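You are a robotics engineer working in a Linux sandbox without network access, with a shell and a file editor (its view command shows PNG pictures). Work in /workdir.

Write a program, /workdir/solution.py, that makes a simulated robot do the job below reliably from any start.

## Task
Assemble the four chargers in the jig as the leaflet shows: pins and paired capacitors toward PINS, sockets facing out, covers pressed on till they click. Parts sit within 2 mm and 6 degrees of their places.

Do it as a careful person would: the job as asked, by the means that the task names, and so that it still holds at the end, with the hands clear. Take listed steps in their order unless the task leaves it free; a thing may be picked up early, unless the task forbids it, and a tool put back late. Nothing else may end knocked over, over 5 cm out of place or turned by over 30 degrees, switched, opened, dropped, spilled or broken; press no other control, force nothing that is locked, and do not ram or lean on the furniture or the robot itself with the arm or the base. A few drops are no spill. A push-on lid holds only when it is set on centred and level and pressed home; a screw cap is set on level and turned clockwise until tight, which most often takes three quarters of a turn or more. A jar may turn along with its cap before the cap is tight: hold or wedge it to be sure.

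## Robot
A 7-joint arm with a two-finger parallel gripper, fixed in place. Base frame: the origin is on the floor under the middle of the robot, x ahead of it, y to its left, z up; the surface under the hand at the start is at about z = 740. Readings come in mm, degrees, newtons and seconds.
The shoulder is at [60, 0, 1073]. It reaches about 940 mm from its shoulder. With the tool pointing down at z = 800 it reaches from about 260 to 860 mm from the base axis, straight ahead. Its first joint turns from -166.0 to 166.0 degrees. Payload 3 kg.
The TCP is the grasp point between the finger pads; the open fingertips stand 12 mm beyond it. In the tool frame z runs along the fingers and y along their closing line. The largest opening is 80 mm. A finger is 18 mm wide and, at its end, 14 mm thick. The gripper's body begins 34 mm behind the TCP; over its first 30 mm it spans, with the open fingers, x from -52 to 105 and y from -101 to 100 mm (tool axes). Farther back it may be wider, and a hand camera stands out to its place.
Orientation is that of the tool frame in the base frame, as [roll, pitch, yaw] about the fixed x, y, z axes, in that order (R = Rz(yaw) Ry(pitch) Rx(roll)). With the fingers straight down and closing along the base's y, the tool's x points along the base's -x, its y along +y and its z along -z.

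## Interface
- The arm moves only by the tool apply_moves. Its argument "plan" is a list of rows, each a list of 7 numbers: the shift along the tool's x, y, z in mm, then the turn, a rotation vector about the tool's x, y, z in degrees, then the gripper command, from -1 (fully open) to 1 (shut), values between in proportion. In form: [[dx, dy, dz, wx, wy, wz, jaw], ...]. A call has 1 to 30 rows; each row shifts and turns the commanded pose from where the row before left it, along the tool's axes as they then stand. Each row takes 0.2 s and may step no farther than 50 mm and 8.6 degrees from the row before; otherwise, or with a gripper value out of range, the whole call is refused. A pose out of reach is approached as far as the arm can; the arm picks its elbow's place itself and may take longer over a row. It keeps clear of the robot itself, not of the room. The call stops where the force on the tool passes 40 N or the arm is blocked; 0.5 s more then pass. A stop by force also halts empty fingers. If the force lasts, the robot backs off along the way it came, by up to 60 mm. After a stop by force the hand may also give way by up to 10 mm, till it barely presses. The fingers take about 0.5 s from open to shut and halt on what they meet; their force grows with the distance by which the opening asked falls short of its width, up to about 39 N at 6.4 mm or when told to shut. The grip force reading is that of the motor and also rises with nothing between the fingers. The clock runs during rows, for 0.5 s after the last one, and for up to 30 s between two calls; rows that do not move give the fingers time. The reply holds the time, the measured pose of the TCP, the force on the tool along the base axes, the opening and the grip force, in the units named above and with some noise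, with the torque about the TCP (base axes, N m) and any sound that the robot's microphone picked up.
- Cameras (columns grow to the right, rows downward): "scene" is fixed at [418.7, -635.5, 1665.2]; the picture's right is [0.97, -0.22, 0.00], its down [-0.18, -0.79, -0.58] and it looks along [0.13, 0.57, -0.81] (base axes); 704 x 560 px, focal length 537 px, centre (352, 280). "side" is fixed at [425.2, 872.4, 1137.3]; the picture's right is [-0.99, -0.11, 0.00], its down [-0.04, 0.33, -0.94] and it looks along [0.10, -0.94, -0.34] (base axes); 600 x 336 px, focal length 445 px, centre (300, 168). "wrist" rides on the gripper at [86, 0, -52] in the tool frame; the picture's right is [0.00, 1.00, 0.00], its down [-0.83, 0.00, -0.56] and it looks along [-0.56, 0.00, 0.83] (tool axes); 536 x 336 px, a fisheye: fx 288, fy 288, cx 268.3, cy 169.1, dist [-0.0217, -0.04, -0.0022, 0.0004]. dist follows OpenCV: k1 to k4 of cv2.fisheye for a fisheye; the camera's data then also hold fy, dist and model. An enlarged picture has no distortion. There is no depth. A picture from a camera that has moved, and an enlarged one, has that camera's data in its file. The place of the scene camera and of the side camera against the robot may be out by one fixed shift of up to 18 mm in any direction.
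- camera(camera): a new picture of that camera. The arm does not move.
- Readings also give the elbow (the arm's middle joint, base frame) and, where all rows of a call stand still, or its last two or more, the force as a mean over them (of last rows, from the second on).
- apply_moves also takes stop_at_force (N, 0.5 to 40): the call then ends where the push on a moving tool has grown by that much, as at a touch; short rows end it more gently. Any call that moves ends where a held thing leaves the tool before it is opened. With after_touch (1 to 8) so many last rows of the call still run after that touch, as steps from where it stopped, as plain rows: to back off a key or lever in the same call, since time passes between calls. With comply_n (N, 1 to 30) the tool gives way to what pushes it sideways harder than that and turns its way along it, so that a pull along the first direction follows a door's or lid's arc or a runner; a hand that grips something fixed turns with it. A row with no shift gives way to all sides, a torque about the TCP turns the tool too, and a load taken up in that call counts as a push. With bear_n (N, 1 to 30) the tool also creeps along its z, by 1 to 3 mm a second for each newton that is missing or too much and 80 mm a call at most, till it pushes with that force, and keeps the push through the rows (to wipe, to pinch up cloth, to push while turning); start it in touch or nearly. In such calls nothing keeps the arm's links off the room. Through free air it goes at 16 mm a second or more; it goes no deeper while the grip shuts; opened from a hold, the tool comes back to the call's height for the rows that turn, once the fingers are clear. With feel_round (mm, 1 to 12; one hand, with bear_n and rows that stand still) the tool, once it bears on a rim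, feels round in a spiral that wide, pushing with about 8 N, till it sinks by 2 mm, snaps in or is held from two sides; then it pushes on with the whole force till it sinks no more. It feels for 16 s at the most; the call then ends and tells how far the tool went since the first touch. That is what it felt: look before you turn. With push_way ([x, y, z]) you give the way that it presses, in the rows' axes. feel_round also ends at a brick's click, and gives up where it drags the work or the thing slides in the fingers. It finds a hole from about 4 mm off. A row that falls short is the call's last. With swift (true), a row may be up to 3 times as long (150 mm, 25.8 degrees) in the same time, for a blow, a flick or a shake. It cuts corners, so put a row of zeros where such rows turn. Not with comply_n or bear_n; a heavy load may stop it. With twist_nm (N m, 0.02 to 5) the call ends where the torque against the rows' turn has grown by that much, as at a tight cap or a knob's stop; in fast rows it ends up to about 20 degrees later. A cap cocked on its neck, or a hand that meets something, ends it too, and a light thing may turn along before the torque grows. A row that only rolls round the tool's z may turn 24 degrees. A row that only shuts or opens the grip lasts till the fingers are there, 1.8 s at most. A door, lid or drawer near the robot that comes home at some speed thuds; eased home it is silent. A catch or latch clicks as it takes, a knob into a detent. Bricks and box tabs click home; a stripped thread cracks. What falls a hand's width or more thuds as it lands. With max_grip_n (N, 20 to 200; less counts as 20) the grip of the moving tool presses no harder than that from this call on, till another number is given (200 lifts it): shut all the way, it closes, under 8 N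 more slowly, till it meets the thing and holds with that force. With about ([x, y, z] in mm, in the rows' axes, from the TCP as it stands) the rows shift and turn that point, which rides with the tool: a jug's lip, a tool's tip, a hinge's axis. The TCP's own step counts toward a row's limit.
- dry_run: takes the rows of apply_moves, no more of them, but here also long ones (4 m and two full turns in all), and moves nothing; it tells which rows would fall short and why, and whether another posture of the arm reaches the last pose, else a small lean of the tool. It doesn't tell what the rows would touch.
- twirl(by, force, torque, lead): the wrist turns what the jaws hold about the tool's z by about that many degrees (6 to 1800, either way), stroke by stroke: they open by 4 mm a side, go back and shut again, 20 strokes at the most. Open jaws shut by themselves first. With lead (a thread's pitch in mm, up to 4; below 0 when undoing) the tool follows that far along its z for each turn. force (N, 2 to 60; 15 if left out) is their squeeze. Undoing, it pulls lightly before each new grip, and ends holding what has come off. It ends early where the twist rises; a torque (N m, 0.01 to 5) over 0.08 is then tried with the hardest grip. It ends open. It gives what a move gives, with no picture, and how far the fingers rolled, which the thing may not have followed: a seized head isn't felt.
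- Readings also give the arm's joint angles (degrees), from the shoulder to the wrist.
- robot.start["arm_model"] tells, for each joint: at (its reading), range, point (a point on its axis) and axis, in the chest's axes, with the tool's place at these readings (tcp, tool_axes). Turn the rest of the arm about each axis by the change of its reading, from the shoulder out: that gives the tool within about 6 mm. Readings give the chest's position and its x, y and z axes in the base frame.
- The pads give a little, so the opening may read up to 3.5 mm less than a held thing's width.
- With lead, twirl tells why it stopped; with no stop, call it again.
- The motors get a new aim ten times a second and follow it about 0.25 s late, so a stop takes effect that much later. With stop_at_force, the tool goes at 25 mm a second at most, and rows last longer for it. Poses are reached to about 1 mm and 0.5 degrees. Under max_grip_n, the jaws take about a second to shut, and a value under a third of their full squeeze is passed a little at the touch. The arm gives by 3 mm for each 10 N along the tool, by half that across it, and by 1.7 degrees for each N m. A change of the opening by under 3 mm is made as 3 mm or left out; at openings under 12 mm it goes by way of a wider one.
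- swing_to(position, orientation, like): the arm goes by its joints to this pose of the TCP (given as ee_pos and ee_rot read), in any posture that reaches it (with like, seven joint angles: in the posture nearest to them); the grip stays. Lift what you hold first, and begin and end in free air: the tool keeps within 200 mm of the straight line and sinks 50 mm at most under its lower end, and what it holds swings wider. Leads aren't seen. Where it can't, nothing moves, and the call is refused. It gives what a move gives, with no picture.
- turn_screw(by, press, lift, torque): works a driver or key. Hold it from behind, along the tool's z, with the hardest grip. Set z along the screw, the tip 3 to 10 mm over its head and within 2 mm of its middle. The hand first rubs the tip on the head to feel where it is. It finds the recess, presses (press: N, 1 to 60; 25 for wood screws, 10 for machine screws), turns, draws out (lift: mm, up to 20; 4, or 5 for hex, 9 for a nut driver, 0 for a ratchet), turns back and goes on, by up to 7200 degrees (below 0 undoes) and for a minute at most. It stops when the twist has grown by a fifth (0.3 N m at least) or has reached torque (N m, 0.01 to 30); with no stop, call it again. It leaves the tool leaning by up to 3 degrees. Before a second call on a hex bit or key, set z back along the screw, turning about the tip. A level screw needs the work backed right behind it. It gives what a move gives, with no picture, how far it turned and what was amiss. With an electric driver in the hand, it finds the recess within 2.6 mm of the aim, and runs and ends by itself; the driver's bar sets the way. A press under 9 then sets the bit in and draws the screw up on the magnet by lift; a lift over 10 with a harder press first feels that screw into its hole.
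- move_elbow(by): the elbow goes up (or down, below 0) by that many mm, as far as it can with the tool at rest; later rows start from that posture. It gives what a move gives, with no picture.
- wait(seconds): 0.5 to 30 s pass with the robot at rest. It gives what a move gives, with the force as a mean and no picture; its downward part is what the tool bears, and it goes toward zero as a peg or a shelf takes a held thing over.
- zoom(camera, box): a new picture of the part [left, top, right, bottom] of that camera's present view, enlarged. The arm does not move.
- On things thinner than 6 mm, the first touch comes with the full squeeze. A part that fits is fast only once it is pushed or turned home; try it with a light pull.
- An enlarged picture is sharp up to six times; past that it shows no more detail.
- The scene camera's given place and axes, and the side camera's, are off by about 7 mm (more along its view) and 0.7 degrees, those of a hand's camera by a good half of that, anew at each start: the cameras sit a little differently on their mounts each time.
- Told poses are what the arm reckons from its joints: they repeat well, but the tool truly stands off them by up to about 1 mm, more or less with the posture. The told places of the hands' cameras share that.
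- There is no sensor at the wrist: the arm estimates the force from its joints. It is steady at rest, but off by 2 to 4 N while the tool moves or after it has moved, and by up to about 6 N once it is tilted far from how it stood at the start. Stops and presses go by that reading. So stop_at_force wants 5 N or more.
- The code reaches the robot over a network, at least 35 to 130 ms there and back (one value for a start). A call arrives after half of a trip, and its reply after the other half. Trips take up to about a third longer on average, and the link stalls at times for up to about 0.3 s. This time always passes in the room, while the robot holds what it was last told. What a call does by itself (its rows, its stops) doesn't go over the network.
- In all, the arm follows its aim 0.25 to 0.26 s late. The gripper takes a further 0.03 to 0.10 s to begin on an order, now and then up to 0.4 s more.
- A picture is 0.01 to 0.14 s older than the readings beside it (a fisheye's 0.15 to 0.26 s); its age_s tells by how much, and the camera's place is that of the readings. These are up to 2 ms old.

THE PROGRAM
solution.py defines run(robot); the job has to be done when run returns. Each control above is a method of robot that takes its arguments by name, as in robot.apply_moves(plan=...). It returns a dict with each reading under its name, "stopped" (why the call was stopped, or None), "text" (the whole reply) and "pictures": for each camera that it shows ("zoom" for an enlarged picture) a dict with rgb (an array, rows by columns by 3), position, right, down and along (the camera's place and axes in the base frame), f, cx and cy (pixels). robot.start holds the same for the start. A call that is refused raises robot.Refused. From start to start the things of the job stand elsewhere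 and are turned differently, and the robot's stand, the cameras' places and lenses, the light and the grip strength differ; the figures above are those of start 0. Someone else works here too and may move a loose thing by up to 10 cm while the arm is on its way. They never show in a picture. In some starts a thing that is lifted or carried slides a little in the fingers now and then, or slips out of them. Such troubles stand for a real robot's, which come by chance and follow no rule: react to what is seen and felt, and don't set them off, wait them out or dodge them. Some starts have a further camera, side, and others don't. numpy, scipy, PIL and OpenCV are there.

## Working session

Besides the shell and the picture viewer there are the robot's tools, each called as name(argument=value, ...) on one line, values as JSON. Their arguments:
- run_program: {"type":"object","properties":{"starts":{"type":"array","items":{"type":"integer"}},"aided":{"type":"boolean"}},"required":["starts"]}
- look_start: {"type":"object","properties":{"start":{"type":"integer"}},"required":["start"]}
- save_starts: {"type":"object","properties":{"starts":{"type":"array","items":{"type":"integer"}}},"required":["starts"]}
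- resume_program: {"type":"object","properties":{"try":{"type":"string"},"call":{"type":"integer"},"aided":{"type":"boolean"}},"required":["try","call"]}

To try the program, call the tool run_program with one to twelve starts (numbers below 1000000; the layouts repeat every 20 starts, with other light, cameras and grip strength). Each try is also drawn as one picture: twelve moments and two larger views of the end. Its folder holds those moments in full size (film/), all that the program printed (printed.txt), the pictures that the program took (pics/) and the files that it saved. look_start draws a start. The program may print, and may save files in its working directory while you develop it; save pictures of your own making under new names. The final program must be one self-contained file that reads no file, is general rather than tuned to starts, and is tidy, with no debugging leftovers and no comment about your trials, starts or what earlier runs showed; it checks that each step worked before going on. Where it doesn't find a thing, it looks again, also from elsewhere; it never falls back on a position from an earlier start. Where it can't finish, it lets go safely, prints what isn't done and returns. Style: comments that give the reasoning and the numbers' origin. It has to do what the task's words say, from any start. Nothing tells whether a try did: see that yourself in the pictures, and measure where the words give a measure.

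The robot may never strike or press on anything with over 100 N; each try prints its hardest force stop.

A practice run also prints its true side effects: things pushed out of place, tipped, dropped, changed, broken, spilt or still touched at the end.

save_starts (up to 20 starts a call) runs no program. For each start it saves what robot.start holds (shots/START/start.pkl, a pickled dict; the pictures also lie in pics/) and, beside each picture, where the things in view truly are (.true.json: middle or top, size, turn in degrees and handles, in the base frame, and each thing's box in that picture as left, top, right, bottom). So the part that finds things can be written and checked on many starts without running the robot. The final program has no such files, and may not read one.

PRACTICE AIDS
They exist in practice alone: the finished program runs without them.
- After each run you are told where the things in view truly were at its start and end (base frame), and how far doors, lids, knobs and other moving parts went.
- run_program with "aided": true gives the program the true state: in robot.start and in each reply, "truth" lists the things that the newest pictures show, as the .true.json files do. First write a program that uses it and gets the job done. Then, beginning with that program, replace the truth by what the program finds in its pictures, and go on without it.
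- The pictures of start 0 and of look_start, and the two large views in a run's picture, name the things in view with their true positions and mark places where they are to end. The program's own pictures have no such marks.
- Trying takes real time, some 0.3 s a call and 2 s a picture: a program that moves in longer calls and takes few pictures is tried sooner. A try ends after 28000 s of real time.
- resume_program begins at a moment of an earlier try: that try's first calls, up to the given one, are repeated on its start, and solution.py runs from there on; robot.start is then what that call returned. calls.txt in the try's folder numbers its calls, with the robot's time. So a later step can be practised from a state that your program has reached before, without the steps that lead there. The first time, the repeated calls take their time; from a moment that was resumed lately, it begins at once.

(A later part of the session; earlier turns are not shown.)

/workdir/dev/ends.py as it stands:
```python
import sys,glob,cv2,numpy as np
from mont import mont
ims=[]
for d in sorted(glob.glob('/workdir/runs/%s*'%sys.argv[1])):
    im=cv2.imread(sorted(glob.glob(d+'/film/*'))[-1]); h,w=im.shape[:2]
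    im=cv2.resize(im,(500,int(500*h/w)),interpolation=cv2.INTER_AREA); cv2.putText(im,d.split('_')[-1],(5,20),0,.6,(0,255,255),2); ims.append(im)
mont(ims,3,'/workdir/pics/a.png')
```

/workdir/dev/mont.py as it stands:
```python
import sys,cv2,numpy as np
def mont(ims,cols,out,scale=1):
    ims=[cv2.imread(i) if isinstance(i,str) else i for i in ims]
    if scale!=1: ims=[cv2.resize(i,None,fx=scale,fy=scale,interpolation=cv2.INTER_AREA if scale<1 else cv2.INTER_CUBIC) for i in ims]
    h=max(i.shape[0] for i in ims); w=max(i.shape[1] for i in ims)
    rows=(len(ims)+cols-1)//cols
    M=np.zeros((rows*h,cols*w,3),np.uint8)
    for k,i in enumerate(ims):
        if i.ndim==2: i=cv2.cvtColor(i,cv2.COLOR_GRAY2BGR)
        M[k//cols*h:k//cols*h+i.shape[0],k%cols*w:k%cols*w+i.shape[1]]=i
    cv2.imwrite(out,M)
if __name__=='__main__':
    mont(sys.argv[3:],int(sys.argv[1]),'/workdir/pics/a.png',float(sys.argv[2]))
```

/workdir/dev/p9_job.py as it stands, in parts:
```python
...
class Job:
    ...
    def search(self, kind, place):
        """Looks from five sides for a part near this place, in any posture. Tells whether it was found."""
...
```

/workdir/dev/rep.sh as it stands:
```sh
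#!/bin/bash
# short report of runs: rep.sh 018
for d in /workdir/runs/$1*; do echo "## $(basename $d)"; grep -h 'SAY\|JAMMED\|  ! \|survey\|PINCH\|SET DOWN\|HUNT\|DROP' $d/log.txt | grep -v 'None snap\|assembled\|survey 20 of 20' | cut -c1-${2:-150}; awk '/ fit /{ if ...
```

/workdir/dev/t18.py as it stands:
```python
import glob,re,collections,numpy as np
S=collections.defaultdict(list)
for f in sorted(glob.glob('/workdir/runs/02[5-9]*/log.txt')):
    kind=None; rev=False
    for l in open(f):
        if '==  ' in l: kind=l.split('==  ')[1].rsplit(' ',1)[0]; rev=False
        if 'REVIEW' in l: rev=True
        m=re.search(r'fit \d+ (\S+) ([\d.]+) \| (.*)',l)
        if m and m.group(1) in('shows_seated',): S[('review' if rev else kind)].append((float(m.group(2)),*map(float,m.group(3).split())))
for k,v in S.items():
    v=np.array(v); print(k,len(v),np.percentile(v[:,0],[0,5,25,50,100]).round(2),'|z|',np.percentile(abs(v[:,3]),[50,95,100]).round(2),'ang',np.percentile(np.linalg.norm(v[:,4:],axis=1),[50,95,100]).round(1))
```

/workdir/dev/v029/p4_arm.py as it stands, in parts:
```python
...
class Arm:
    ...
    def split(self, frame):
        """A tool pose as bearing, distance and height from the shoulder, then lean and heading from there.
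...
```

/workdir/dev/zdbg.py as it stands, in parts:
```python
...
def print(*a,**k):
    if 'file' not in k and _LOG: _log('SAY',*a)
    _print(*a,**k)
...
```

run_program(starts=[140,144,145,149,150,152,157,158])

```text
start 140: the program ran to its end; ended at 953 s after 571 calls; force stops 0; side effects: none; picture: runs/030_start140/film.png
truly, at the start (base frame, mm): white lower shell middle [453.0, 61.0, 747.0], turned -104.0 degrees; charger board middle [600.0, 221.0, 749.0], turned 16.0 degrees; flat pin block middle [676.0, 128.0, 749.0], turned 95.0 degrees; white socket block middle [840.0, 176.0, 749.0], turned -115.0 degrees; white lower shell middle [468.0, 188.0, 747.0], turned -60.0 degrees; charger board middle [469.0, -426.0, 749.0], turned -85.0 degrees; flat pin block middle [828.0, -107.0, 749.0], turned 112.0 degrees; white socket block middle [837.0, 57.0, 749.0], turned 64.0 degrees; black lower shell middle [725.0, 338.0, 747.0], turned -51.0 degrees; charger board middle [534.0, 313.0, 749.0], turned 79.0 degrees; round pin block middle [755.0, 22.0, 749.0], turned -56.0 degrees; black socket block middle [807.0, -158.0, 749.0], turned 168.0 degrees; black lower shell middle [749.0, 193.0, 747.0], turned 4.0 degrees; charger board middle [751.0, -445.0, 749.0], turned -157.0 degrees; round pin block middle [737.0, -232.0, 749.0], turned -176.0 degrees; black socket block middle [400.0, -214.0, 749.0], turned -131.0 degrees
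truly, at the end (base frame, mm): white lower shell middle [600.0, -34.0, 757.0], turned -90.0 degrees; charger board middle [601.0, -107.0, 761.0], turned -90.0 degrees; flat pin block middle [654.0, 39.0, 762.0], turned -90.0 degrees; white socket block middle [554.0, -34.0, 762.0], turned 90.0 degrees; white lower shell middle [600.0, 38.0, 757.0], turned 90.0 degrees; charger board middle [600.0, 39.0, 761.0], turned -90.0 degrees; flat pin block middle [653.0, -34.0, 762.0], turned -90.0 degrees; white socket block middle [555.0, 39.0, 762.0], turned 90.0 degrees; black lower shell middle [600.0, -106.0, 757.0], turned -90.0 degrees; charger board middle [599.0, -34.0, 761.0], turned -90.0 degrees; round pin block middle [665.0, -178.0, 762.0], turned -90.0 degrees; black socket block middle [555.0, -178.0, 762.0], turned 90.0 degrees; black lower shell middle [600.0, -178.0, 757.0], turned -90.0 degrees; charger board middle [601.0, -179.0, 761.0], turned -90.0 degrees; round pin block middle [665.0, -107.0, 762.0], turned -90.0 degrees; black socket block middle [555.0, -107.0, 762.0], turned 90.0 degrees
Nest 1: assembled.
Nest 2: assembled.
Nest 3: assembled.
Nest 4: assembled.

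start 144: the program ran to its end; ended at 926 s after 551 calls; force stops 0; side effects: none; picture: runs/030_start144/film.png
truly, at the start (base frame, mm): white lower shell middle [402.0, 39.0, 747.0], turned 172.0 degrees; charger board middle [550.0, 171.0, 749.0], turned -93.0 degrees; flat pin block middle [801.0, -293.0, 749.0], turned 90.0 degrees; white socket block middle [416.0, -117.0, 749.0], turned 42.0 degrees; white lower shell middle [559.0, 336.0, 747.0], turned -59.0 degrees; charger board middle [637.0, -552.0, 749.0], turned 78.0 degrees; flat pin block middle [748.0, -304.0, 749.0], turned 95.0 degrees; white socket block middle [740.0, -150.0, 749.0], turned 66.0 degrees; black lower shell middle [603.0, 46.0, 747.0], turned -99.0 degrees; charger board middle [719.0, 191.0, 749.0], turned -87.0 degrees; round pin block middle [769.0, 72.0, 749.0], turned -92.0 degrees; black socket block middle [850.0, 135.0, 749.0], turned -69.0 degrees; black lower shell middle [799.0, -48.0, 747.0], turned 29.0 degrees; charger board middle [745.0, -544.0, 749.0], turned 0.0 degrees; round pin block middle [747.0, -224.0, 749.0], turned 68.0 degrees; black socket block middle [703.0, -68.0, 749.0], turned -51.0 degrees
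truly, at the end (base frame, mm): white lower shell middle [600.0, -134.0, 757.0], turned 90.0 degrees; charger board middle [600.0, -133.0, 761.0], turned -90.0 degrees; flat pin block middle [654.0, -133.0, 762.0], turned -90.0 degrees; white socket block middle [555.0, -133.0, 762.0], turned 90.0 degrees; white lower shell middle [600.0, -62.0, 757.0], turned 90.0 degrees; charger board middle [600.0, -207.0, 761.0], turned -90.0 degrees; flat pin block middle [654.0, -62.0, 762.0], turned -90.0 degrees; white socket block middle [555.0, -62.0, 762.0], turned 90.0 degrees; black lower shell middle [600.0, -207.0, 757.0], turned -90.0 degrees; charger board middle [601.0, -61.0, 761.0], turned -90.0 degrees; round pin block middle [664.0, -207.0, 762.0], turned -90.0 degrees; black socket block middle [554.0, -278.0, 762.0], turned 90.0 degrees; black lower shell middle [600.0, -278.0, 757.0], turned 90.0 degrees; charger board middle [600.0, -278.0, 761.0], turned -90.0 degrees; round pin block middle [664.0, -278.0, 762.0], turned -90.0 degrees; black socket block middle [555.0, -206.0, 762.0], turned 90.0 degrees
Nest 1: assembled.
Nest 2: assembled.
Nest 3: assembled.
Nest 4: assembled.

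start 145: the program ran to its end; ended at 833 s after 546 calls; force stops 0; side effects: none; picture: runs/030_start145/film.png
truly, at the start (base frame, mm): white lower shell middle [450.0, 338.0, 747.0], turned -106.0 degrees; charger board middle [593.0, 232.0, 749.0], turned -60.0 degrees; flat pin block middle [491.0, 69.0, 749.0], turned -137.0 degrees; white socket block middle [784.0, -254.0, 749.0], turned -139.0 degrees; white lower shell middle [698.0, 394.0, 747.0], turned 88.0 degrees; charger board middle [454.0, -376.0, 749.0], turned -54.0 degrees; flat pin block middle [757.0, 25.0, 749.0], turned 130.0 degrees; white socket block middle [700.0, -48.0, 749.0], turned 108.0 degrees; black lower shell middle [774.0, 108.0, 747.0], turned -108.0 degrees; charger board middle [484.0, 251.0, 749.0], turned 92.0 degrees; round pin block middle [865.0, 265.0, 749.0], turned -172.0 degrees; black socket block middle [496.0, -138.0, 749.0], turned 138.0 degrees; black lower shell middle [721.0, 267.0, 747.0], turned -71.0 degrees; charger board middle [658.0, -392.0, 749.0], turned -93.0 degrees; round pin block middle [809.0, -57.0, 749.0], turned -3.0 degrees; black socket block middle [697.0, -241.0, 749.0], turned 74.0 degrees
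truly, at the end (base frame, mm): white lower shell middle [600.0, 17.0, 757.0], turned -90.0 degrees; charger board middle [600.0, 17.0, 761.0], turned -90.0 degrees; flat pin block middle [654.0, 17.0, 762.0], turned -90.0 degrees; white socket block middle [555.0, 17.0, 762.0], turned 90.0 degrees; white lower shell middle [600.0, 89.0, 757.0], turned -90.0 degrees; charger board middle [600.0, -129.0, 761.0], turned -90.0 degrees; flat pin block middle [654.0, 89.0, 762.0], turned -90.0 degrees; white socket block middle [555.0, 89.0, 762.0], turned 90.0 degrees; black lower shell middle [600.0, -56.0, 757.0], turned -90.0 degrees; charger board middle [600.0, -56.0, 761.0], turned -90.0 degrees; round pin block middle [664.0, -56.0, 762.0], turned -90.0 degrees; black socket block middle [555.0, -128.0, 762.0], turned 90.0 degrees; black lower shell middle [600.0, -128.0, 757.0], turned -90.0 degrees; charger board middle [600.0, 89.0, 761.0], turned -90.0 degrees; round pin block middle [665.0, -128.0, 762.0], turned -90.0 degrees; black socket block middle [554.0, -56.0, 762.0], turned 90.0 degrees
Nest 1: assembled.
Nest 2: assembled.
Nest 3: assembled.
Nest 4: assembled.

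start 149: the program ran to its end; ended at 955 s after 559 calls; force stops 0; side effects: none; picture: runs/030_start149/film.png
truly, at the start (base frame, mm): white lower shell middle [498.0, 140.0, 747.0], turned -91.0 degrees; charger board middle [463.0, 324.0, 749.0], turned 142.0 degrees; flat pin block middle [483.0, 6.0, 749.0], turned -17.0 degrees; white socket block middle [504.0, -243.0, 749.0], turned -77.0 degrees; white lower shell middle [549.0, 235.0, 747.0], turned -94.0 degrees; charger board middle [440.0, -423.0, 749.0], turned 67.0 degrees; flat pin block middle [620.0, -282.0, 749.0], turned 99.0 degrees; white socket block middle [736.0, -167.0, 749.0], turned 172.0 degrees; black lower shell middle [619.0, 148.0, 747.0], turned -90.0 degrees; charger board middle [642.0, 365.0, 749.0], turned 146.0 degrees; round pin block middle [475.0, -85.0, 749.0], turned -53.0 degrees; black socket block middle [886.0, 172.0, 749.0], turned -10.0 degrees; black lower shell middle [765.0, 170.0, 747.0], turned 101.0 degrees; charger board middle [724.0, -444.0, 749.0], turned 133.0 degrees; round pin block middle [786.0, -31.0, 749.0], turned -41.0 degrees; black socket block middle [822.0, 58.0, 749.0], turned 57.0 degrees
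truly, at the end (base frame, mm): white lower shell middle [600.0, -34.0, 757.0], turned -90.0 degrees; charger board middle [601.0, -106.0, 761.0], turned -90.0 degrees; flat pin block middle [653.0, -35.0, 762.0], turned -90.0 degrees; white socket block middle [554.0, -34.0, 762.0], turned 90.0 degrees; white lower shell middle [600.0, 38.0, 757.0], turned 90.0 degrees; charger board middle [600.0, 38.0, 761.0], turned -90.0 degrees; flat pin block middle [654.0, 38.0, 762.0], turned -90.0 degrees; white socket block middle [555.0, 38.0, 762.0], turned 90.0 degrees; black lower shell middle [600.0, -178.0, 757.0], turned -90.0 degrees; charger board middle [599.0, -35.0, 761.0], turned -90.0 degrees; round pin block middle [664.0, -179.0, 762.0], turned -90.0 degrees; black socket block middle [555.0, -179.0, 762.0], turned 90.0 degrees; black lower shell middle [601.0, -106.0, 757.0], turned 90.0 degrees; charger board middle [600.0, -179.0, 761.0], turned -90.0 degrees; round pin block middle [665.0, -106.0, 762.0], turned -90.0 degrees; black socket block middle [555.0, -106.0, 762.0], turned 90.0 degrees
Setback: the board is not where it was.
Nest 1: assembled.
Nest 2: assembled.
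Nest 3: assembled.
Nest 4: assembled.

start 150: the program ran to its end; ended at 968 s after 591 calls; force stops 0; side effects: none; picture: runs/030_start150/film.png
truly, at the start (base frame, mm): white lower shell middle [392.0, 137.0, 747.0], turned 136.0 degrees; charger board middle [709.0, 347.0, 749.0], turned -94.0 degrees; flat pin block middle [781.0, 7.0, 749.0], turned -68.0 degrees; white socket block middle [818.0, -128.0, 749.0], turned 58.0 degrees; white lower shell middle [586.0, 289.0, 747.0], turned 30.0 degrees; charger board middle [444.0, -316.0, 749.0], turned 146.0 degrees; flat pin block middle [491.0, -14.0, 749.0], turned -164.0 degrees; white socket block middle [697.0, 58.0, 749.0], turned -107.0 degrees; black lower shell middle [752.0, 179.0, 747.0], turned 90.0 degrees; charger board middle [668.0, 421.0, 749.0], turned 73.0 degrees; round pin block middle [764.0, 90.0, 749.0], turned 162.0 degrees; black socket block middle [886.0, 247.0, 749.0], turned 83.0 degrees; black lower shell middle [769.0, 261.0, 747.0], turned -79.0 degrees; charger board middle [749.0, -398.0, 749.0], turned -116.0 degrees; round pin block middle [457.0, -88.0, 749.0], turned 13.0 degrees; black socket block middle [721.0, -2.0, 749.0], turned 176.0 degrees
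truly, at the end (base frame, mm): white lower shell middle [600.0, 16.0, 757.0], turned 90.0 degrees; charger board middle [601.0, 87.0, 761.0], turned -90.0 degrees; flat pin block middle [654.0, 87.0, 762.0], turned -90.0 degrees; white socket block middle [555.0, 16.0, 762.0], turned 90.0 degrees; white lower shell middle [600.0, 87.0, 757.0], turned 90.0 degrees; charger board middle [600.0, -128.0, 761.0], turned -90.0 degrees; flat pin block middle [654.0, 16.0, 762.0], turned -90.0 degrees; white socket block middle [555.0, 87.0, 762.0], turned 90.0 degrees; black lower shell middle [600.0, -56.0, 757.0], turned 90.0 degrees; charger board middle [600.0, 15.0, 761.0], turned -90.0 degrees; round pin block middle [665.0, -57.0, 762.0], turned -90.0 degrees; black socket block middle [555.0, -128.0, 762.0], turned 90.0 degrees; black lower shell middle [600.0, -128.0, 757.0], turned -90.0 degrees; charger board middle [601.0, -56.0, 761.0], turned -90.0 degrees; round pin block middle [664.0, -128.0, 762.0], turned -90.0 degrees; black socket block middle [555.0, -56.0, 762.0], turned 90.0 degrees
Setback: the arm was stopped: stopped in row 4: the held thing left the tool; the commanded pose is now the measured one.
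Setback: the shell does not show in its nest.
Nest 1: assembled.
Nest 2: assembled.
Nest 3: assembled.
Nest 4: assembled.

start 152: the program ran to its end; ended at 907 s after 555 calls; force stops 0; side effects: none; picture: runs/030_start152/film.png
truly, at the start (base frame, mm): white lower shell middle [542.0, 186.0, 747.0], turned -70.0 degrees; charger board middle [419.0, 331.0, 749.0], turned 35.0 degrees; flat pin block middle [848.0, -344.0, 749.0], turned 105.0 degrees; white socket block middle [492.0, -182.0, 749.0], turned -92.0 degrees; white lower shell middle [424.0, -59.0, 747.0], turned -29.0 degrees; charger board middle [582.0, -447.0, 749.0], turned -88.0 degrees; flat pin block middle [753.0, -37.0, 749.0], turned -84.0 degrees; white socket block middle [732.0, -115.0, 749.0], turned 153.0 degrees; black lower shell middle [754.0, 158.0, 747.0], turned -80.0 degrees; charger board middle [671.0, 243.0, 749.0], turned -1.0 degrees; round pin block middle [814.0, -50.0, 749.0], turned -151.0 degrees; black socket block middle [776.0, -224.0, 749.0], turned 50.0 degrees; black lower shell middle [671.0, 365.0, 747.0], turned 124.0 degrees; charger board middle [733.0, -385.0, 749.0], turned -86.0 degrees; round pin block middle [800.0, -149.0, 749.0], turned 177.0 degrees; black socket block middle [765.0, 91.0, 749.0], turned -18.0 degrees
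truly, at the end (base frame, mm): white lower shell middle [600.0, 38.0, 757.0], turned 90.0 degrees; charger board middle [600.0, -177.0, 761.0], turned -90.0 degrees; flat pin block middle [654.0, -34.0, 762.0], turned -90.0 degrees; white socket block middle [555.0, -34.0, 762.0], turned 90.0 degrees; white lower shell middle [601.0, -34.0, 757.0], turned -90.0 degrees; charger board middle [601.0, 39.0, 761.0], turned -90.0 degrees; flat pin block middle [654.0, 39.0, 762.0], turned -89.0 degrees; white socket block middle [555.0, 38.0, 762.0], turned 90.0 degrees; black lower shell middle [601.0, -106.0, 757.0], turned -90.0 degrees; charger board middle [601.0, -106.0, 761.0], turned -90.0 degrees; round pin block middle [665.0, -106.0, 762.0], turned -90.0 degrees; black socket block middle [555.0, -177.0, 762.0], turned 90.0 degrees; black lower shell middle [600.0, -177.0, 757.0], turned 90.0 degrees; charger board middle [600.0, -34.0, 761.0], turned -89.0 degrees; round pin block middle [664.0, -177.0, 762.0], turned -90.0 degrees; black socket block middle [555.0, -106.0, 762.0], turned 90.0 degrees
Setback: the white socket block does not sit in its place.
Nest 1: assembled.
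Nest 2: assembled.
Nest 3: assembled.
Nest 4: assembled.

start 157: the program ran to its end; ended at 879 s after 547 calls; force stops 0; side effects: none; picture: runs/030_start157/film.png
truly, at the start (base frame, mm): white lower shell middle [412.0, -1.0, 747.0], turned -114.0 degrees; charger board middle [406.0, 297.0, 749.0], turned 137.0 degrees; flat pin block middle [764.0, -82.0, 749.0], turned 111.0 degrees; white socket block middle [734.0, -19.0, 749.0], turned 108.0 degrees; white lower shell middle [513.0, 176.0, 747.0], turned -121.0 degrees; charger board middle [612.0, -508.0, 749.0], turned -94.0 degrees; flat pin block middle [816.0, -226.0, 749.0], turned 169.0 degrees; white socket block middle [708.0, -285.0, 749.0], turned 120.0 degrees; black lower shell middle [767.0, 82.0, 747.0], turned -104.0 degrees; charger board middle [691.0, 245.0, 749.0], turned 57.0 degrees; round pin block middle [622.0, 149.0, 749.0], turned 84.0 degrees; black socket block middle [789.0, 177.0, 749.0], turned 115.0 degrees; black lower shell middle [642.0, 375.0, 747.0], turned 45.0 degrees; charger board middle [733.0, -483.0, 749.0], turned -83.0 degrees; round pin block middle [809.0, -159.0, 749.0], turned -45.0 degrees; black socket block middle [720.0, -170.0, 749.0], turned -63.0 degrees
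truly, at the end (base frame, mm): white lower shell middle [601.0, -84.0, 757.0], turned -90.0 degrees; charger board middle [601.0, -155.0, 761.0], turned -90.0 degrees; flat pin block middle [654.0, -12.0, 762.0], turned -89.0 degrees; white socket block middle [555.0, -12.0, 762.0], turned 90.0 degrees; white lower shell middle [600.0, -12.0, 757.0], turned 90.0 degrees; charger board middle [600.0, -13.0, 761.0], turned -90.0 degrees; flat pin block middle [654.0, -84.0, 762.0], turned -90.0 degrees; white socket block middle [555.0, -84.0, 762.0], turned 90.0 degrees; black lower shell middle [601.0, -156.0, 757.0], turned -90.0 degrees; charger board middle [601.0, -85.0, 761.0], turned -90.0 degrees; round pin block middle [665.0, -155.0, 762.0], turned -90.0 degrees; black socket block middle [555.0, -156.0, 762.0], turned 90.0 degrees; black lower shell middle [601.0, -228.0, 757.0], turned 90.0 degrees; charger board middle [601.0, -228.0, 761.0], turned -90.0 degrees; round pin block middle [665.0, -229.0, 762.0], turned -90.0 degrees; black socket block middle [555.0, -228.0, 762.0], turned 90.0 degrees
Nest 1: assembled.
Nest 2: assembled.
Nest 3: assembled.
Nest 4: assembled.

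start 158: the program ran to its end; ended at 1146 s after 644 calls; force stops 0; side effects: none; picture: runs/030_start158/film.png
truly, at the start (base frame, mm): white lower shell middle [504.0, 141.0, 747.0], turned 91.0 degrees; charger board middle [648.0, 272.0, 749.0], turned -32.0 degrees; flat pin block middle [606.0, 85.0, 749.0], turned 160.0 degrees; white socket block middle [827.0, -221.0, 749.0], turned -10.0 degrees; white lower shell middle [493.0, 265.0, 747.0], turned 125.0 degrees; charger board middle [579.0, -495.0, 749.0], turned -93.0 degrees; flat pin block middle [814.0, -321.0, 749.0], turned 151.0 degrees; white socket block middle [449.0, -412.0, 749.0], turned 102.0 degrees; black lower shell middle [678.0, 97.0, 747.0], turned 7.0 degrees; charger board middle [743.0, 302.0, 749.0], turned -30.0 degrees; round pin block middle [790.0, -1.0, 749.0], turned -89.0 degrees; black socket block middle [409.0, -88.0, 749.0], turned 71.0 degrees; black lower shell middle [797.0, 157.0, 747.0], turned 61.0 degrees; charger board middle [733.0, -492.0, 749.0], turned -111.0 degrees; round pin block middle [785.0, -92.0, 749.0], turned 40.0 degrees; black socket block middle [704.0, -190.0, 749.0], turned -40.0 degrees
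truly, at the end (base frame, mm): white lower shell middle [600.0, -84.0, 757.0], turned 90.0 degrees; charger board middle [601.0, -84.0, 761.0], turned -90.0 degrees; flat pin block middle [654.0, -12.0, 762.0], turned -90.0 degrees; white socket block middle [555.0, -84.0, 762.0], turned 90.0 degrees; white lower shell middle [600.0, -12.0, 757.0], turned -90.0 degrees; charger board middle [600.0, -12.0, 761.0], turned -90.0 degrees; flat pin block middle [654.0, -84.0, 762.0], turned -90.0 degrees; white socket block middle [555.0, -12.0, 762.0], turned 90.0 degrees; black lower shell middle [601.0, -156.0, 757.0], turned 90.0 degrees; charger board middle [600.0, -156.0, 761.0], turned -90.0 degrees; round pin block middle [664.0, -155.0, 762.0], turned -90.0 degrees; black socket block middle [555.0, -156.0, 762.0], turned 90.0 degrees; black lower shell middle [600.0, -228.0, 757.0], turned 90.0 degrees; charger board middle [599.0, -228.0, 761.0], turned -90.0 degrees; round pin block middle [663.0, -229.0, 762.0], turned -90.0 degrees; black socket block middle [554.0, -228.0, 762.0], turned 90.0 degrees
Setback: the shell does not show in its nest.
Nest 1: assembled.
Nest 2: assembled.
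Nest 3: assembled.
Nest 4: assembled.
```

```bash
cd /workdir/dev; ./rep.sh 030; for d in /workdir/runs/030*; do grep -c snap $d/log.txt; done | xargs; python3 ends.py 030; sed -i 's/02\[5-9\]/030/' t18.py; python3 t18.py
```

```text
## 030_start140
[222 342]  PINCH [ 751. -444.  750.] price 22 at [-7. -7. 22.] line 67 pitch -12 roll 0 w 66
[227 354]  SET DOWN [ 463. -465.  740.] up [0. 0. 1.] pitch -12 roll 0 tcp z 763 3s
[230 361]   ! stopped in row 8: the force on the tool changed by as much as was asked; the commanded pos   65.8 [ 452. -465.  763.]
[372 582]  PINCH [840. 176. 750.] price 20 at [ 2. -1. 24.] line -90 pitch 0 roll -12 w 14
[377 611]  SET DOWN [703. 142. 740.] up [ 0. -0.  1.] pitch 0 roll -6 tcp z 766 0s
[380 615]   ! stopped in row 8: the force on the tool changed by as much as was asked; the commanded pos   11.6 [705. 144. 767.]
[431 698]  PINCH [ 808. -158.  750.] price 12 at [-0. -1. 14.] line -90 pitch 0 roll 0 w 13
[436 704]  SET DOWN [703. 142. 740.] up [-0. -0.  1.] pitch 0 roll 0 tcp z 754 0s
[439 710]   ! stopped in row 8: the force on the tool changed by as much as was asked; the commanded pos   12.2 [703. 142. 753.]
[535 880]  PINCH [ 813. -261.  746.] price 18 at [ 1. -1. 21.] line -0 pitch -6 roll -6 w 46
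[540 906]  SET DOWN [ 623. -337.  740.] up [0. 0. 1.] pitch -4 roll -6 tcp z 762 0s
   done: 4
## 030_start144
[222 358]  PINCH [ 744. -543.  750.] price 44 at [-5. -2. 25.] line 60 pitch 36 roll 0 w 66
[227 384]  SET DOWN [ 461. -517.  740.] up [-0.  0.  1.] pitch 36 roll 0 tcp z 765 5s
[231 396]   ! stopped in row 8: the force on the tool changed by as much as was asked; the commanded pos   65.0 [ 458. -513.  766.]
[422 708]  PINCH [850. 135. 749.] price 35 at [ 3. 15. 23.] line 90 pitch 24 roll 18 w 15
[427 733]  SET DOWN [703. 138. 740.] up [0. 0. 1.] pitch 16 roll 0 tcp z 772 0s
   done: 4
## 030_start145
[290 439]  PINCH [865. 267. 749.] price 33 at [ 19. -17.  18.] line -75 pitch 30 roll 0 w 50
[295 456]  SET DOWN [701. 219. 740.] up [-0.  0.  1.] pitch 32 roll 0 tcp z 757 1s
[298 464]   ! stopped in row 8: the force on the tool changed by as much as was asked; the commanded pos   48.8 [675. 223. 757.]
[325 511]  PINCH [809. -56. 749.] price 16 at [ 9. -2. 22.] line -90 pitch 12 roll 0 w 31
[330 522]  SET DOWN [674. 195. 740.] up [-0. -0.  1.] pitch 12 roll 0 tcp z 762 1s
[333 528]   ! stopped in row 8: the force on the tool changed by as much as was asked; the commanded pos   29.8 [680. 201. 761.]
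   done: 4
## 030_start149
[222 336] SAY Setback: the board is not where it was.
[231 358] HUNT 1 board 4 views ('off', array([ 57., -11.,   1.]), 'up', array([ 0., -0.,  1.]), '0.77') 42s
[232 393]  PINCH [ 783. -455.  751.] price 24 at [ 29. -12.  23.] line -45 pitch -24 roll 0 w 21
[237 399]  SET DOWN [ 511. -385.  741.] up [ 0. -0.  1.] pitch -24 roll 0 tcp z 764 1s
[240 405]   ! stopped in row 8: the force on the tool changed by as much as was asked; the commanded pos   19.7 [ 489. -406.  765.]
[430 719]  PINCH [887. 173. 751.] price 39 at [-3. 20. 23.] line -83 pitch -18 roll 18 w 15
[435 755]  SET DOWN [703. 143. 741.] up [-0.  0.  1.] pitch -16 roll 6 tcp z 769 1s
[222 336]    fit 57 inspect 0.01 | -0.5 2.5 0.0 0.0 0.0 -1.0
   done: 4
## 030_start150
[186 278]   ! stopped in row 4: the held thing left the tool; the commanded pose is now the measured one   0.0 [680. 376. 810.]
[186 279] SAY Setback: the arm was stopped: stopped in row 4: the held thing left the tool; the commanded pose is now the measured one.
[196 300] HUNT 1 board 4 views ('off', array([ 0.,  1., -0.]), 'up', array([-0.,  0.,  1.]), '0.80') 21s
[322 501] SAY Setback: the shell does not show in its nest.
[324 504]  SET DOWN [637. 201. 740.] up [-0.  0.  1.] pitch 0 roll 0 tcp z 764 4s
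[327 511]   ! stopped in row 8: the force on the tool changed by as much as was asked; the commanded pos   33.2 [638. 201. 764.]
[340 542] HUNT 2 round pin block 5 views ('off', array([-1., -1., -1.]), 'up', array([-0., -0.,  1.]), '0.75') 27s
[463 767]  PINCH [886. 247. 749.] price 45 at [-5. -8. 25.] line -90 pitch 0 roll -26 w 14
[468 784]  SET DOWN [686. 207. 740.] up [-0.  0.  1.] pitch 0 roll 0 tcp z 769 1s
[471 789]   ! stopped in row 8: the force on the tool changed by as much as was asked; the commanded pos   12.8 [692. 198. 768.]
   done: 4
## 030_start152
[268 421]  PINCH [ 849. -344.  749.] price 39 at [ 2. -2. 22.] line -37 pitch 36 roll 0 w 35
[273 440]  SET DOWN [ 586. -377.  740.] up [-0.  0.  1.] pitch 36 roll 0 tcp z 761 1s
[277 451]   ! stopped in row 8: the force on the tool changed by as much as was asked; the commanded pos   33.2 [ 589. -375.  761.]
[395 627] SAY Setback: the white socket block does not sit in its place.
[407 658] HUNT 1 white socket block 5 views ('off', array([-0.,  0., 12.]), 'up', array([ 0.01, -0.01,  1.  ]), '0.84') 17s
[395 627]    fit 120 shows_seated 0.39 | -0.2 0.1 0.2 -0.1 -0.3 -0.1
   done: 4
## 030_start157
[222 366]  PINCH [ 733. -482.  750.] price 23 at [22. -6. 24.] line -37 pitch -24 roll 0 w 22
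[227 380]  SET DOWN [ 446. -515.  740.] up [ 0. -0.  1.] pitch -24 roll 0 tcp z 764 1s
[230 386]   ! stopped in row 8: the force on the tool changed by as much as was asked; the commanded pos   20.3 [ 463. -499.  764.]
[281 472]  PINCH [ 817. -225.  749.] price 17 at [-1. 17. 19.] line -82 pitch -12 roll 0 w 14
[286 482]  SET DOWN [ 554. -332.  740.] up [-0.  0.  1.] pitch -12 roll 0 tcp z 759 0s
[289 488]   ! stopped in row 8: the force on the tool changed by as much as was asked; the commanded pos   12.1 [ 569. -323.  759.]
   done: 4
## 030_start158
[133 226]  PINCH [798. 156. 748.] price 17 at [-47.  -1.  15.] line 8 pitch 0 roll 0 w 47
[138 235]  SET DOWN [702. 140. 741.] up [0. 0. 1.] pitch 0 roll 0 tcp z 756 0s
[141 239]   ! stopped in row 8: the force on the tool changed by as much as was asked; the commanded pos   46.9 [661. 161. 756.]
[214 356]  PINCH [744. 302. 751.] price 17 at [-2.  7. 24.] line 82 pitch 0 roll 0 w 69
[219 363]  SET DOWN [669. 252. 741.] up [ 0. -0.  1.] pitch 0 roll 0 tcp z 765 0s
[222 367]   ! stopped in row 8: the force on the tool changed by as much as was asked; the commanded pos   67.7 [663. 255. 765.]
[249 440]  PINCH [ 733. -493.  752.] price 26 at [24. -7. 25.] line -22 pitch 30 roll 0 w 22
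[254 456]  SET DOWN [ 464. -517.  741.] up [-0.  0.  1.] pitch 28 roll 0 tcp z 767 0s
[269 486]  SET DOWN [ 464. -517.  741.] up [-0. -0.  1.] pitch -4 roll 0 tcp z 764 7s
[271 496]   ! stopped in row 8: the force on the tool changed by as much as was asked; the commanded pos   17.5 [ 458. -511.  767.]
[321 576]  PINCH [ 814. -322.  751.] price 17 at [  0. -21.  14.] line 90 pitch 12 roll 0 w 13
[326 584]  SET DOWN [ 519. -454.  741.] up [ 0. -0.  1.] pitch 8 roll 0 tcp z 757 0s
[426 740]  PINCH [ 827. -222.  751.] price 14 at [-0. -1. 18.] line -90 pitch -12 roll 0 w 13
[431 748]  SET DOWN [702.  92. 741.] up [-0.  0.  1.] pitch -12 roll 0 tcp z 759 3s
[434 755]   ! stopped in row 8: the force on the tool changed by as much as was asked; the commanded pos   12.2 [702.  93. 759.]
[484 834]  PINCH [ 705. -191.  751.] price 14 at [  0. -10.  23.] line -90 pitch 0 roll 0 w 13
[489 842]  SET DOWN [702.  92. 741.] up [0. 0. 1.] pitch 0 roll 0 tcp z 763 1s
[492 849]   ! stopped in row 8: the force on the tool changed by as much as was asked; the commanded pos   12.2 [693.  96. 764.]
[551 949] SAY Setback: the shell does not show in its nest.
[553 953]  SET DOWN [622. 140. 741.] up [-0. -0.  1.] pitch 8 roll 0 tcp z 763 2s
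[555 958]   ! stopped in row 8: the force on the tool changed by as much as was asked; the commanded pos   45.2 [621. 140. 762.]
[567 988] HUNT 1 white cover 5 views ('off', array([ 0., -1., -3.]), 'up', array([ 0., -0.,  1.]), '0.83') 35s
   done: 4
4 4 4 4 4 4 4 4
white shell 16 [0.75 0.76 0.8  0.82 0.85] |z| [0.1 0.2 0.2] ang [0.2 0.4 0.5]
black shell 16 [0.77 0.77 0.79 0.84 0.88] |z| [0.25 0.43 0.5 ] ang [0.2 0.4 0.6]
board 32 [0.6  0.62 0.66 0.68 0.77] |z| [0.2 0.5 0.5] ang [0.3 1.  1.3]
flat pin block 16 [0.64 0.64 0.78 0.82 0.87] |z| [0.2  0.32 0.4 ] ang [0.5 0.8 1. ]
round pin block 16 [0.56 0.57 0.65 0.68 0.76] |z| [0.1 0.5 0.5] ang [0.9 1.  1.1]
white socket block 16 [0.39 0.63 0.79 0.84 0.92] |z| [0.1  0.28 0.5 ] ang [0.4 1.2 1.2]
black socket block 16 [0.57 0.64 0.76 0.82 0.87] |z| [0.1  0.22 0.3 ] ang [0.3 0.8 0.8]
review 10 [0.57 0.59 0.75 0.85 0.92] |z| [0.1  0.25 0.3 ] ang [0.5 1.8 1.8]
```

View /workdir/pics/a.png

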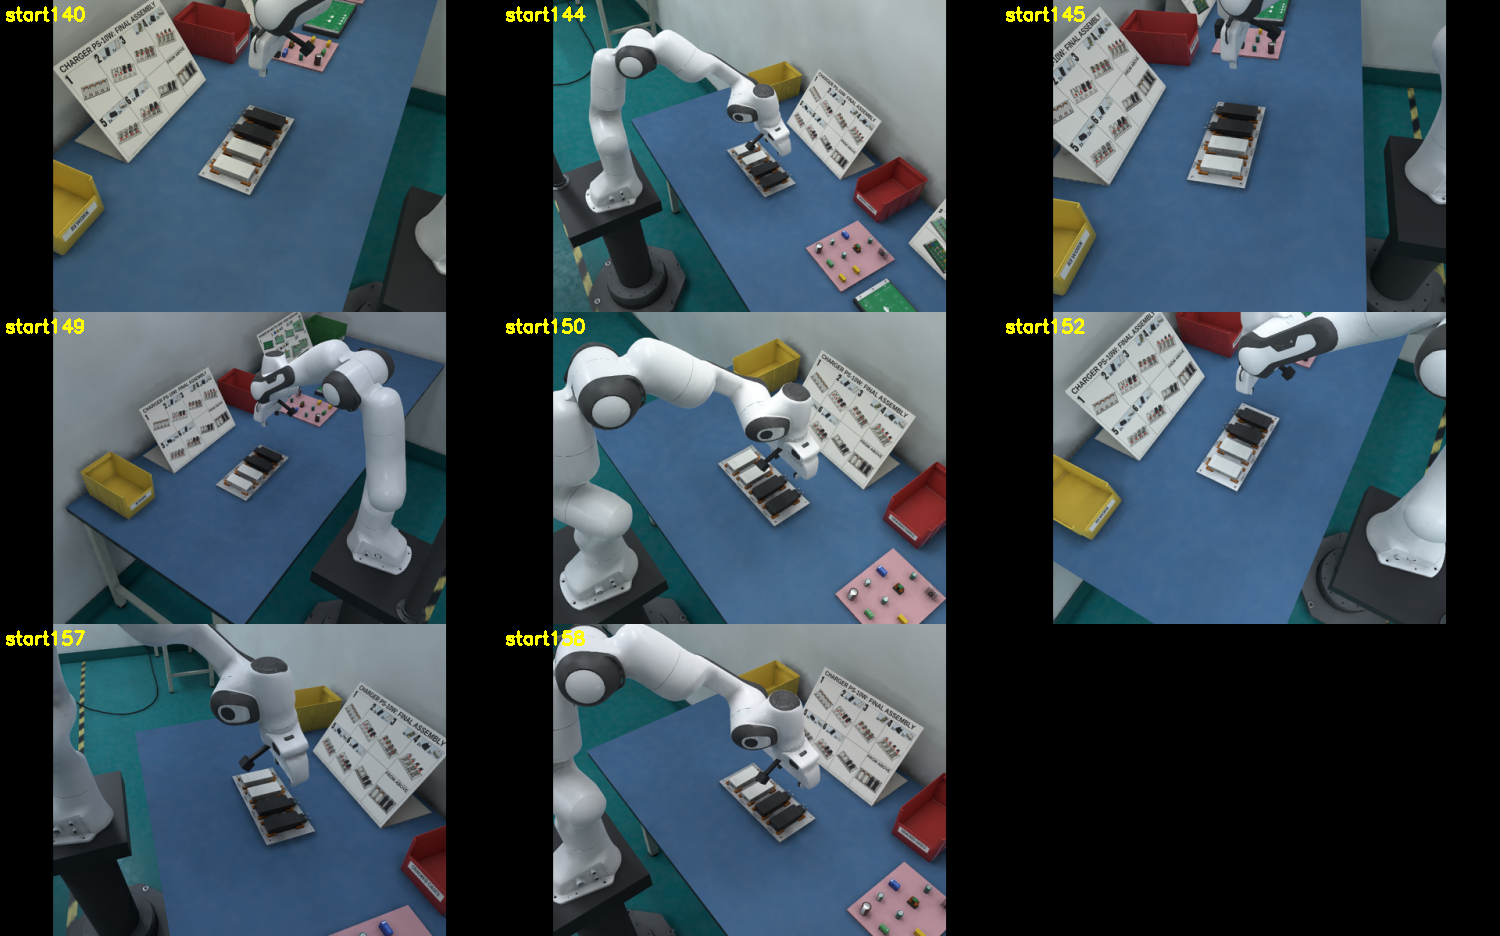

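```bash
cd /workdir/dev; cat > t22.py <<'EOF'
import glob,re,collections,numpy as np,sys
for pat in sys.argv[1:]:
    S=collections.defaultdict(list)
    for f in sorted(glob.glob('/workdir/runs/%s*/log.txt'%pat)):
        kind=None
        for l in open(f):
            if '==  ' in l: kind=l.split('==  ')[1].rsplit(' ',1)[0].split()[-2:]; kind=kind[-1] if kind[-1]!='block' else kind[0]
            m=re.search(r'fit \d+ (\S+) ([\d.]+) \| (.*)',l)
            if m and m.group(1) in('line_up','inspect','line_up_hold','align_jig'): S[m.group(1),kind].append(float(m.group(2)))
    for k,v in sorted(S.items()): print(pat,k,len(v),np.percentile(v,[0,2,10,50]).round(2))
EOF
python3 t22.py 025 030; grep -h -B4 'shell does not show' /workdir/runs/030*/log.txt | cut -c1-120
```

```text
025 ('inspect', 'board') 27 [0.68 0.68 0.69 0.71]
025 ('inspect', 'cover') 25 [0.58 0.6  0.64 0.69]
025 ('inspect', 'pin') 31 [0.03 0.37 0.6  0.65]
025 ('inspect', 'shell') 24 [0.03 0.33 0.74 0.82]
025 ('inspect', 'socket') 27 [0.04 0.11 0.72 0.83]
025 ('line_up', 'board') 50 [0.7  0.7  0.71 0.79]
025 ('line_up', 'cover') 52 [0.69 0.69 0.72 0.8 ]
025 ('line_up', 'pin') 49 [0.58 0.58 0.62 0.77]
025 ('line_up', 'socket') 49 [0.6  0.6  0.65 0.75]
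025 ('line_up_hold', 'board') 50 [0.58 0.58 0.6  0.62]
025 ('line_up_hold', 'cover') 52 [0.63 0.63 0.67 0.77]
025 ('line_up_hold', 'pin') 49 [0.59 0.63 0.65 0.68]
025 ('line_up_hold', 'shell') 48 [0.72 0.72 0.74 0.77]
025 ('line_up_hold', 'socket') 49 [0.65 0.66 0.71 0.79]
030 ('align_jig', 'board') 97 [0.82 0.86 0.89 0.91]
030 ('align_jig', 'cover') 67 [0.82 0.84 0.86 0.91]
030 ('align_jig', 'pin') 100 [0.78 0.8  0.85 0.89]
030 ('align_jig', 'shell') 96 [0.83 0.84 0.87 0.91]
030 ('align_jig', 'socket') 98 [0.71 0.76 0.81 0.88]
030 ('inspect', 'board') 39 [0.01 0.51 0.68 0.71]
030 ('inspect', 'cover') 33 [0.57 0.58 0.63 0.68]
030 ('inspect', 'pin') 37 [0.56 0.56 0.58 0.71]
030 ('inspect', 'shell') 33 [0.72 0.74 0.75 0.84]
030 ('inspect', 'socket') 39 [0.66 0.67 0.73 0.8 ]
030 ('line_up', 'board') 65 [0.63 0.66 0.7  0.8 ]
030 ('line_up', 'cover') 65 [0.41 0.59 0.67 0.77]
030 ('line_up', 'pin') 66 [0.39 0.46 0.59 0.74]
030 ('line_up', 'socket') 64 [0.57 0.59 0.63 0.75]
030 ('line_up_hold', 'board') 65 [0.55 0.56 0.57 0.62]
030 ('line_up_hold', 'cover') 65 [0.63 0.64 0.68 0.76]
030 ('line_up_hold', 'pin') 66 [0.57 0.61 0.63 0.69]
030 ('line_up_hold', 'shell') 64 [0.7  0.71 0.73 0.77]
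030 ('line_up_hold', 'socket') 64 [0.65 0.67 0.72 0.81]
[320 499]    fit 87 line_up 0.69 | 0.0 -0.0 -0.0 0.0 -0.0 -0.1
[322 501]    fit 88 line_up_hold 0.69 | -0.0 0.4 -0.0 0.1 0.1 0.1
[322 501]    fit 89 align_jig 0.91 | 0.3 0.6 -0.1 -0.0 -0.0 -0.0
[322 501]    fit 90 line_up 0.39 | -0.1 0.1 0.0 0.0 -0.0 0.2
[322 501] SAY Setback: the shell does not show in its nest.
--
[548 944]   picked w 45.5
[551 949]    fit 156 line_up_hold 0.69 | -0.4 -0.4 -2.7 -0.1 0.6 0.1
[551 949]    fit 157 align_jig 0.84 | 0.3 0.2 0.2 0.0 0.0 -0.0
[551 949]    fit 158 line_up 0.41 | -0.1 0.0 -0.0 -0.0 -0.0 -0.0
[551 949] SAY Setback: the shell does not show in its nest.
```

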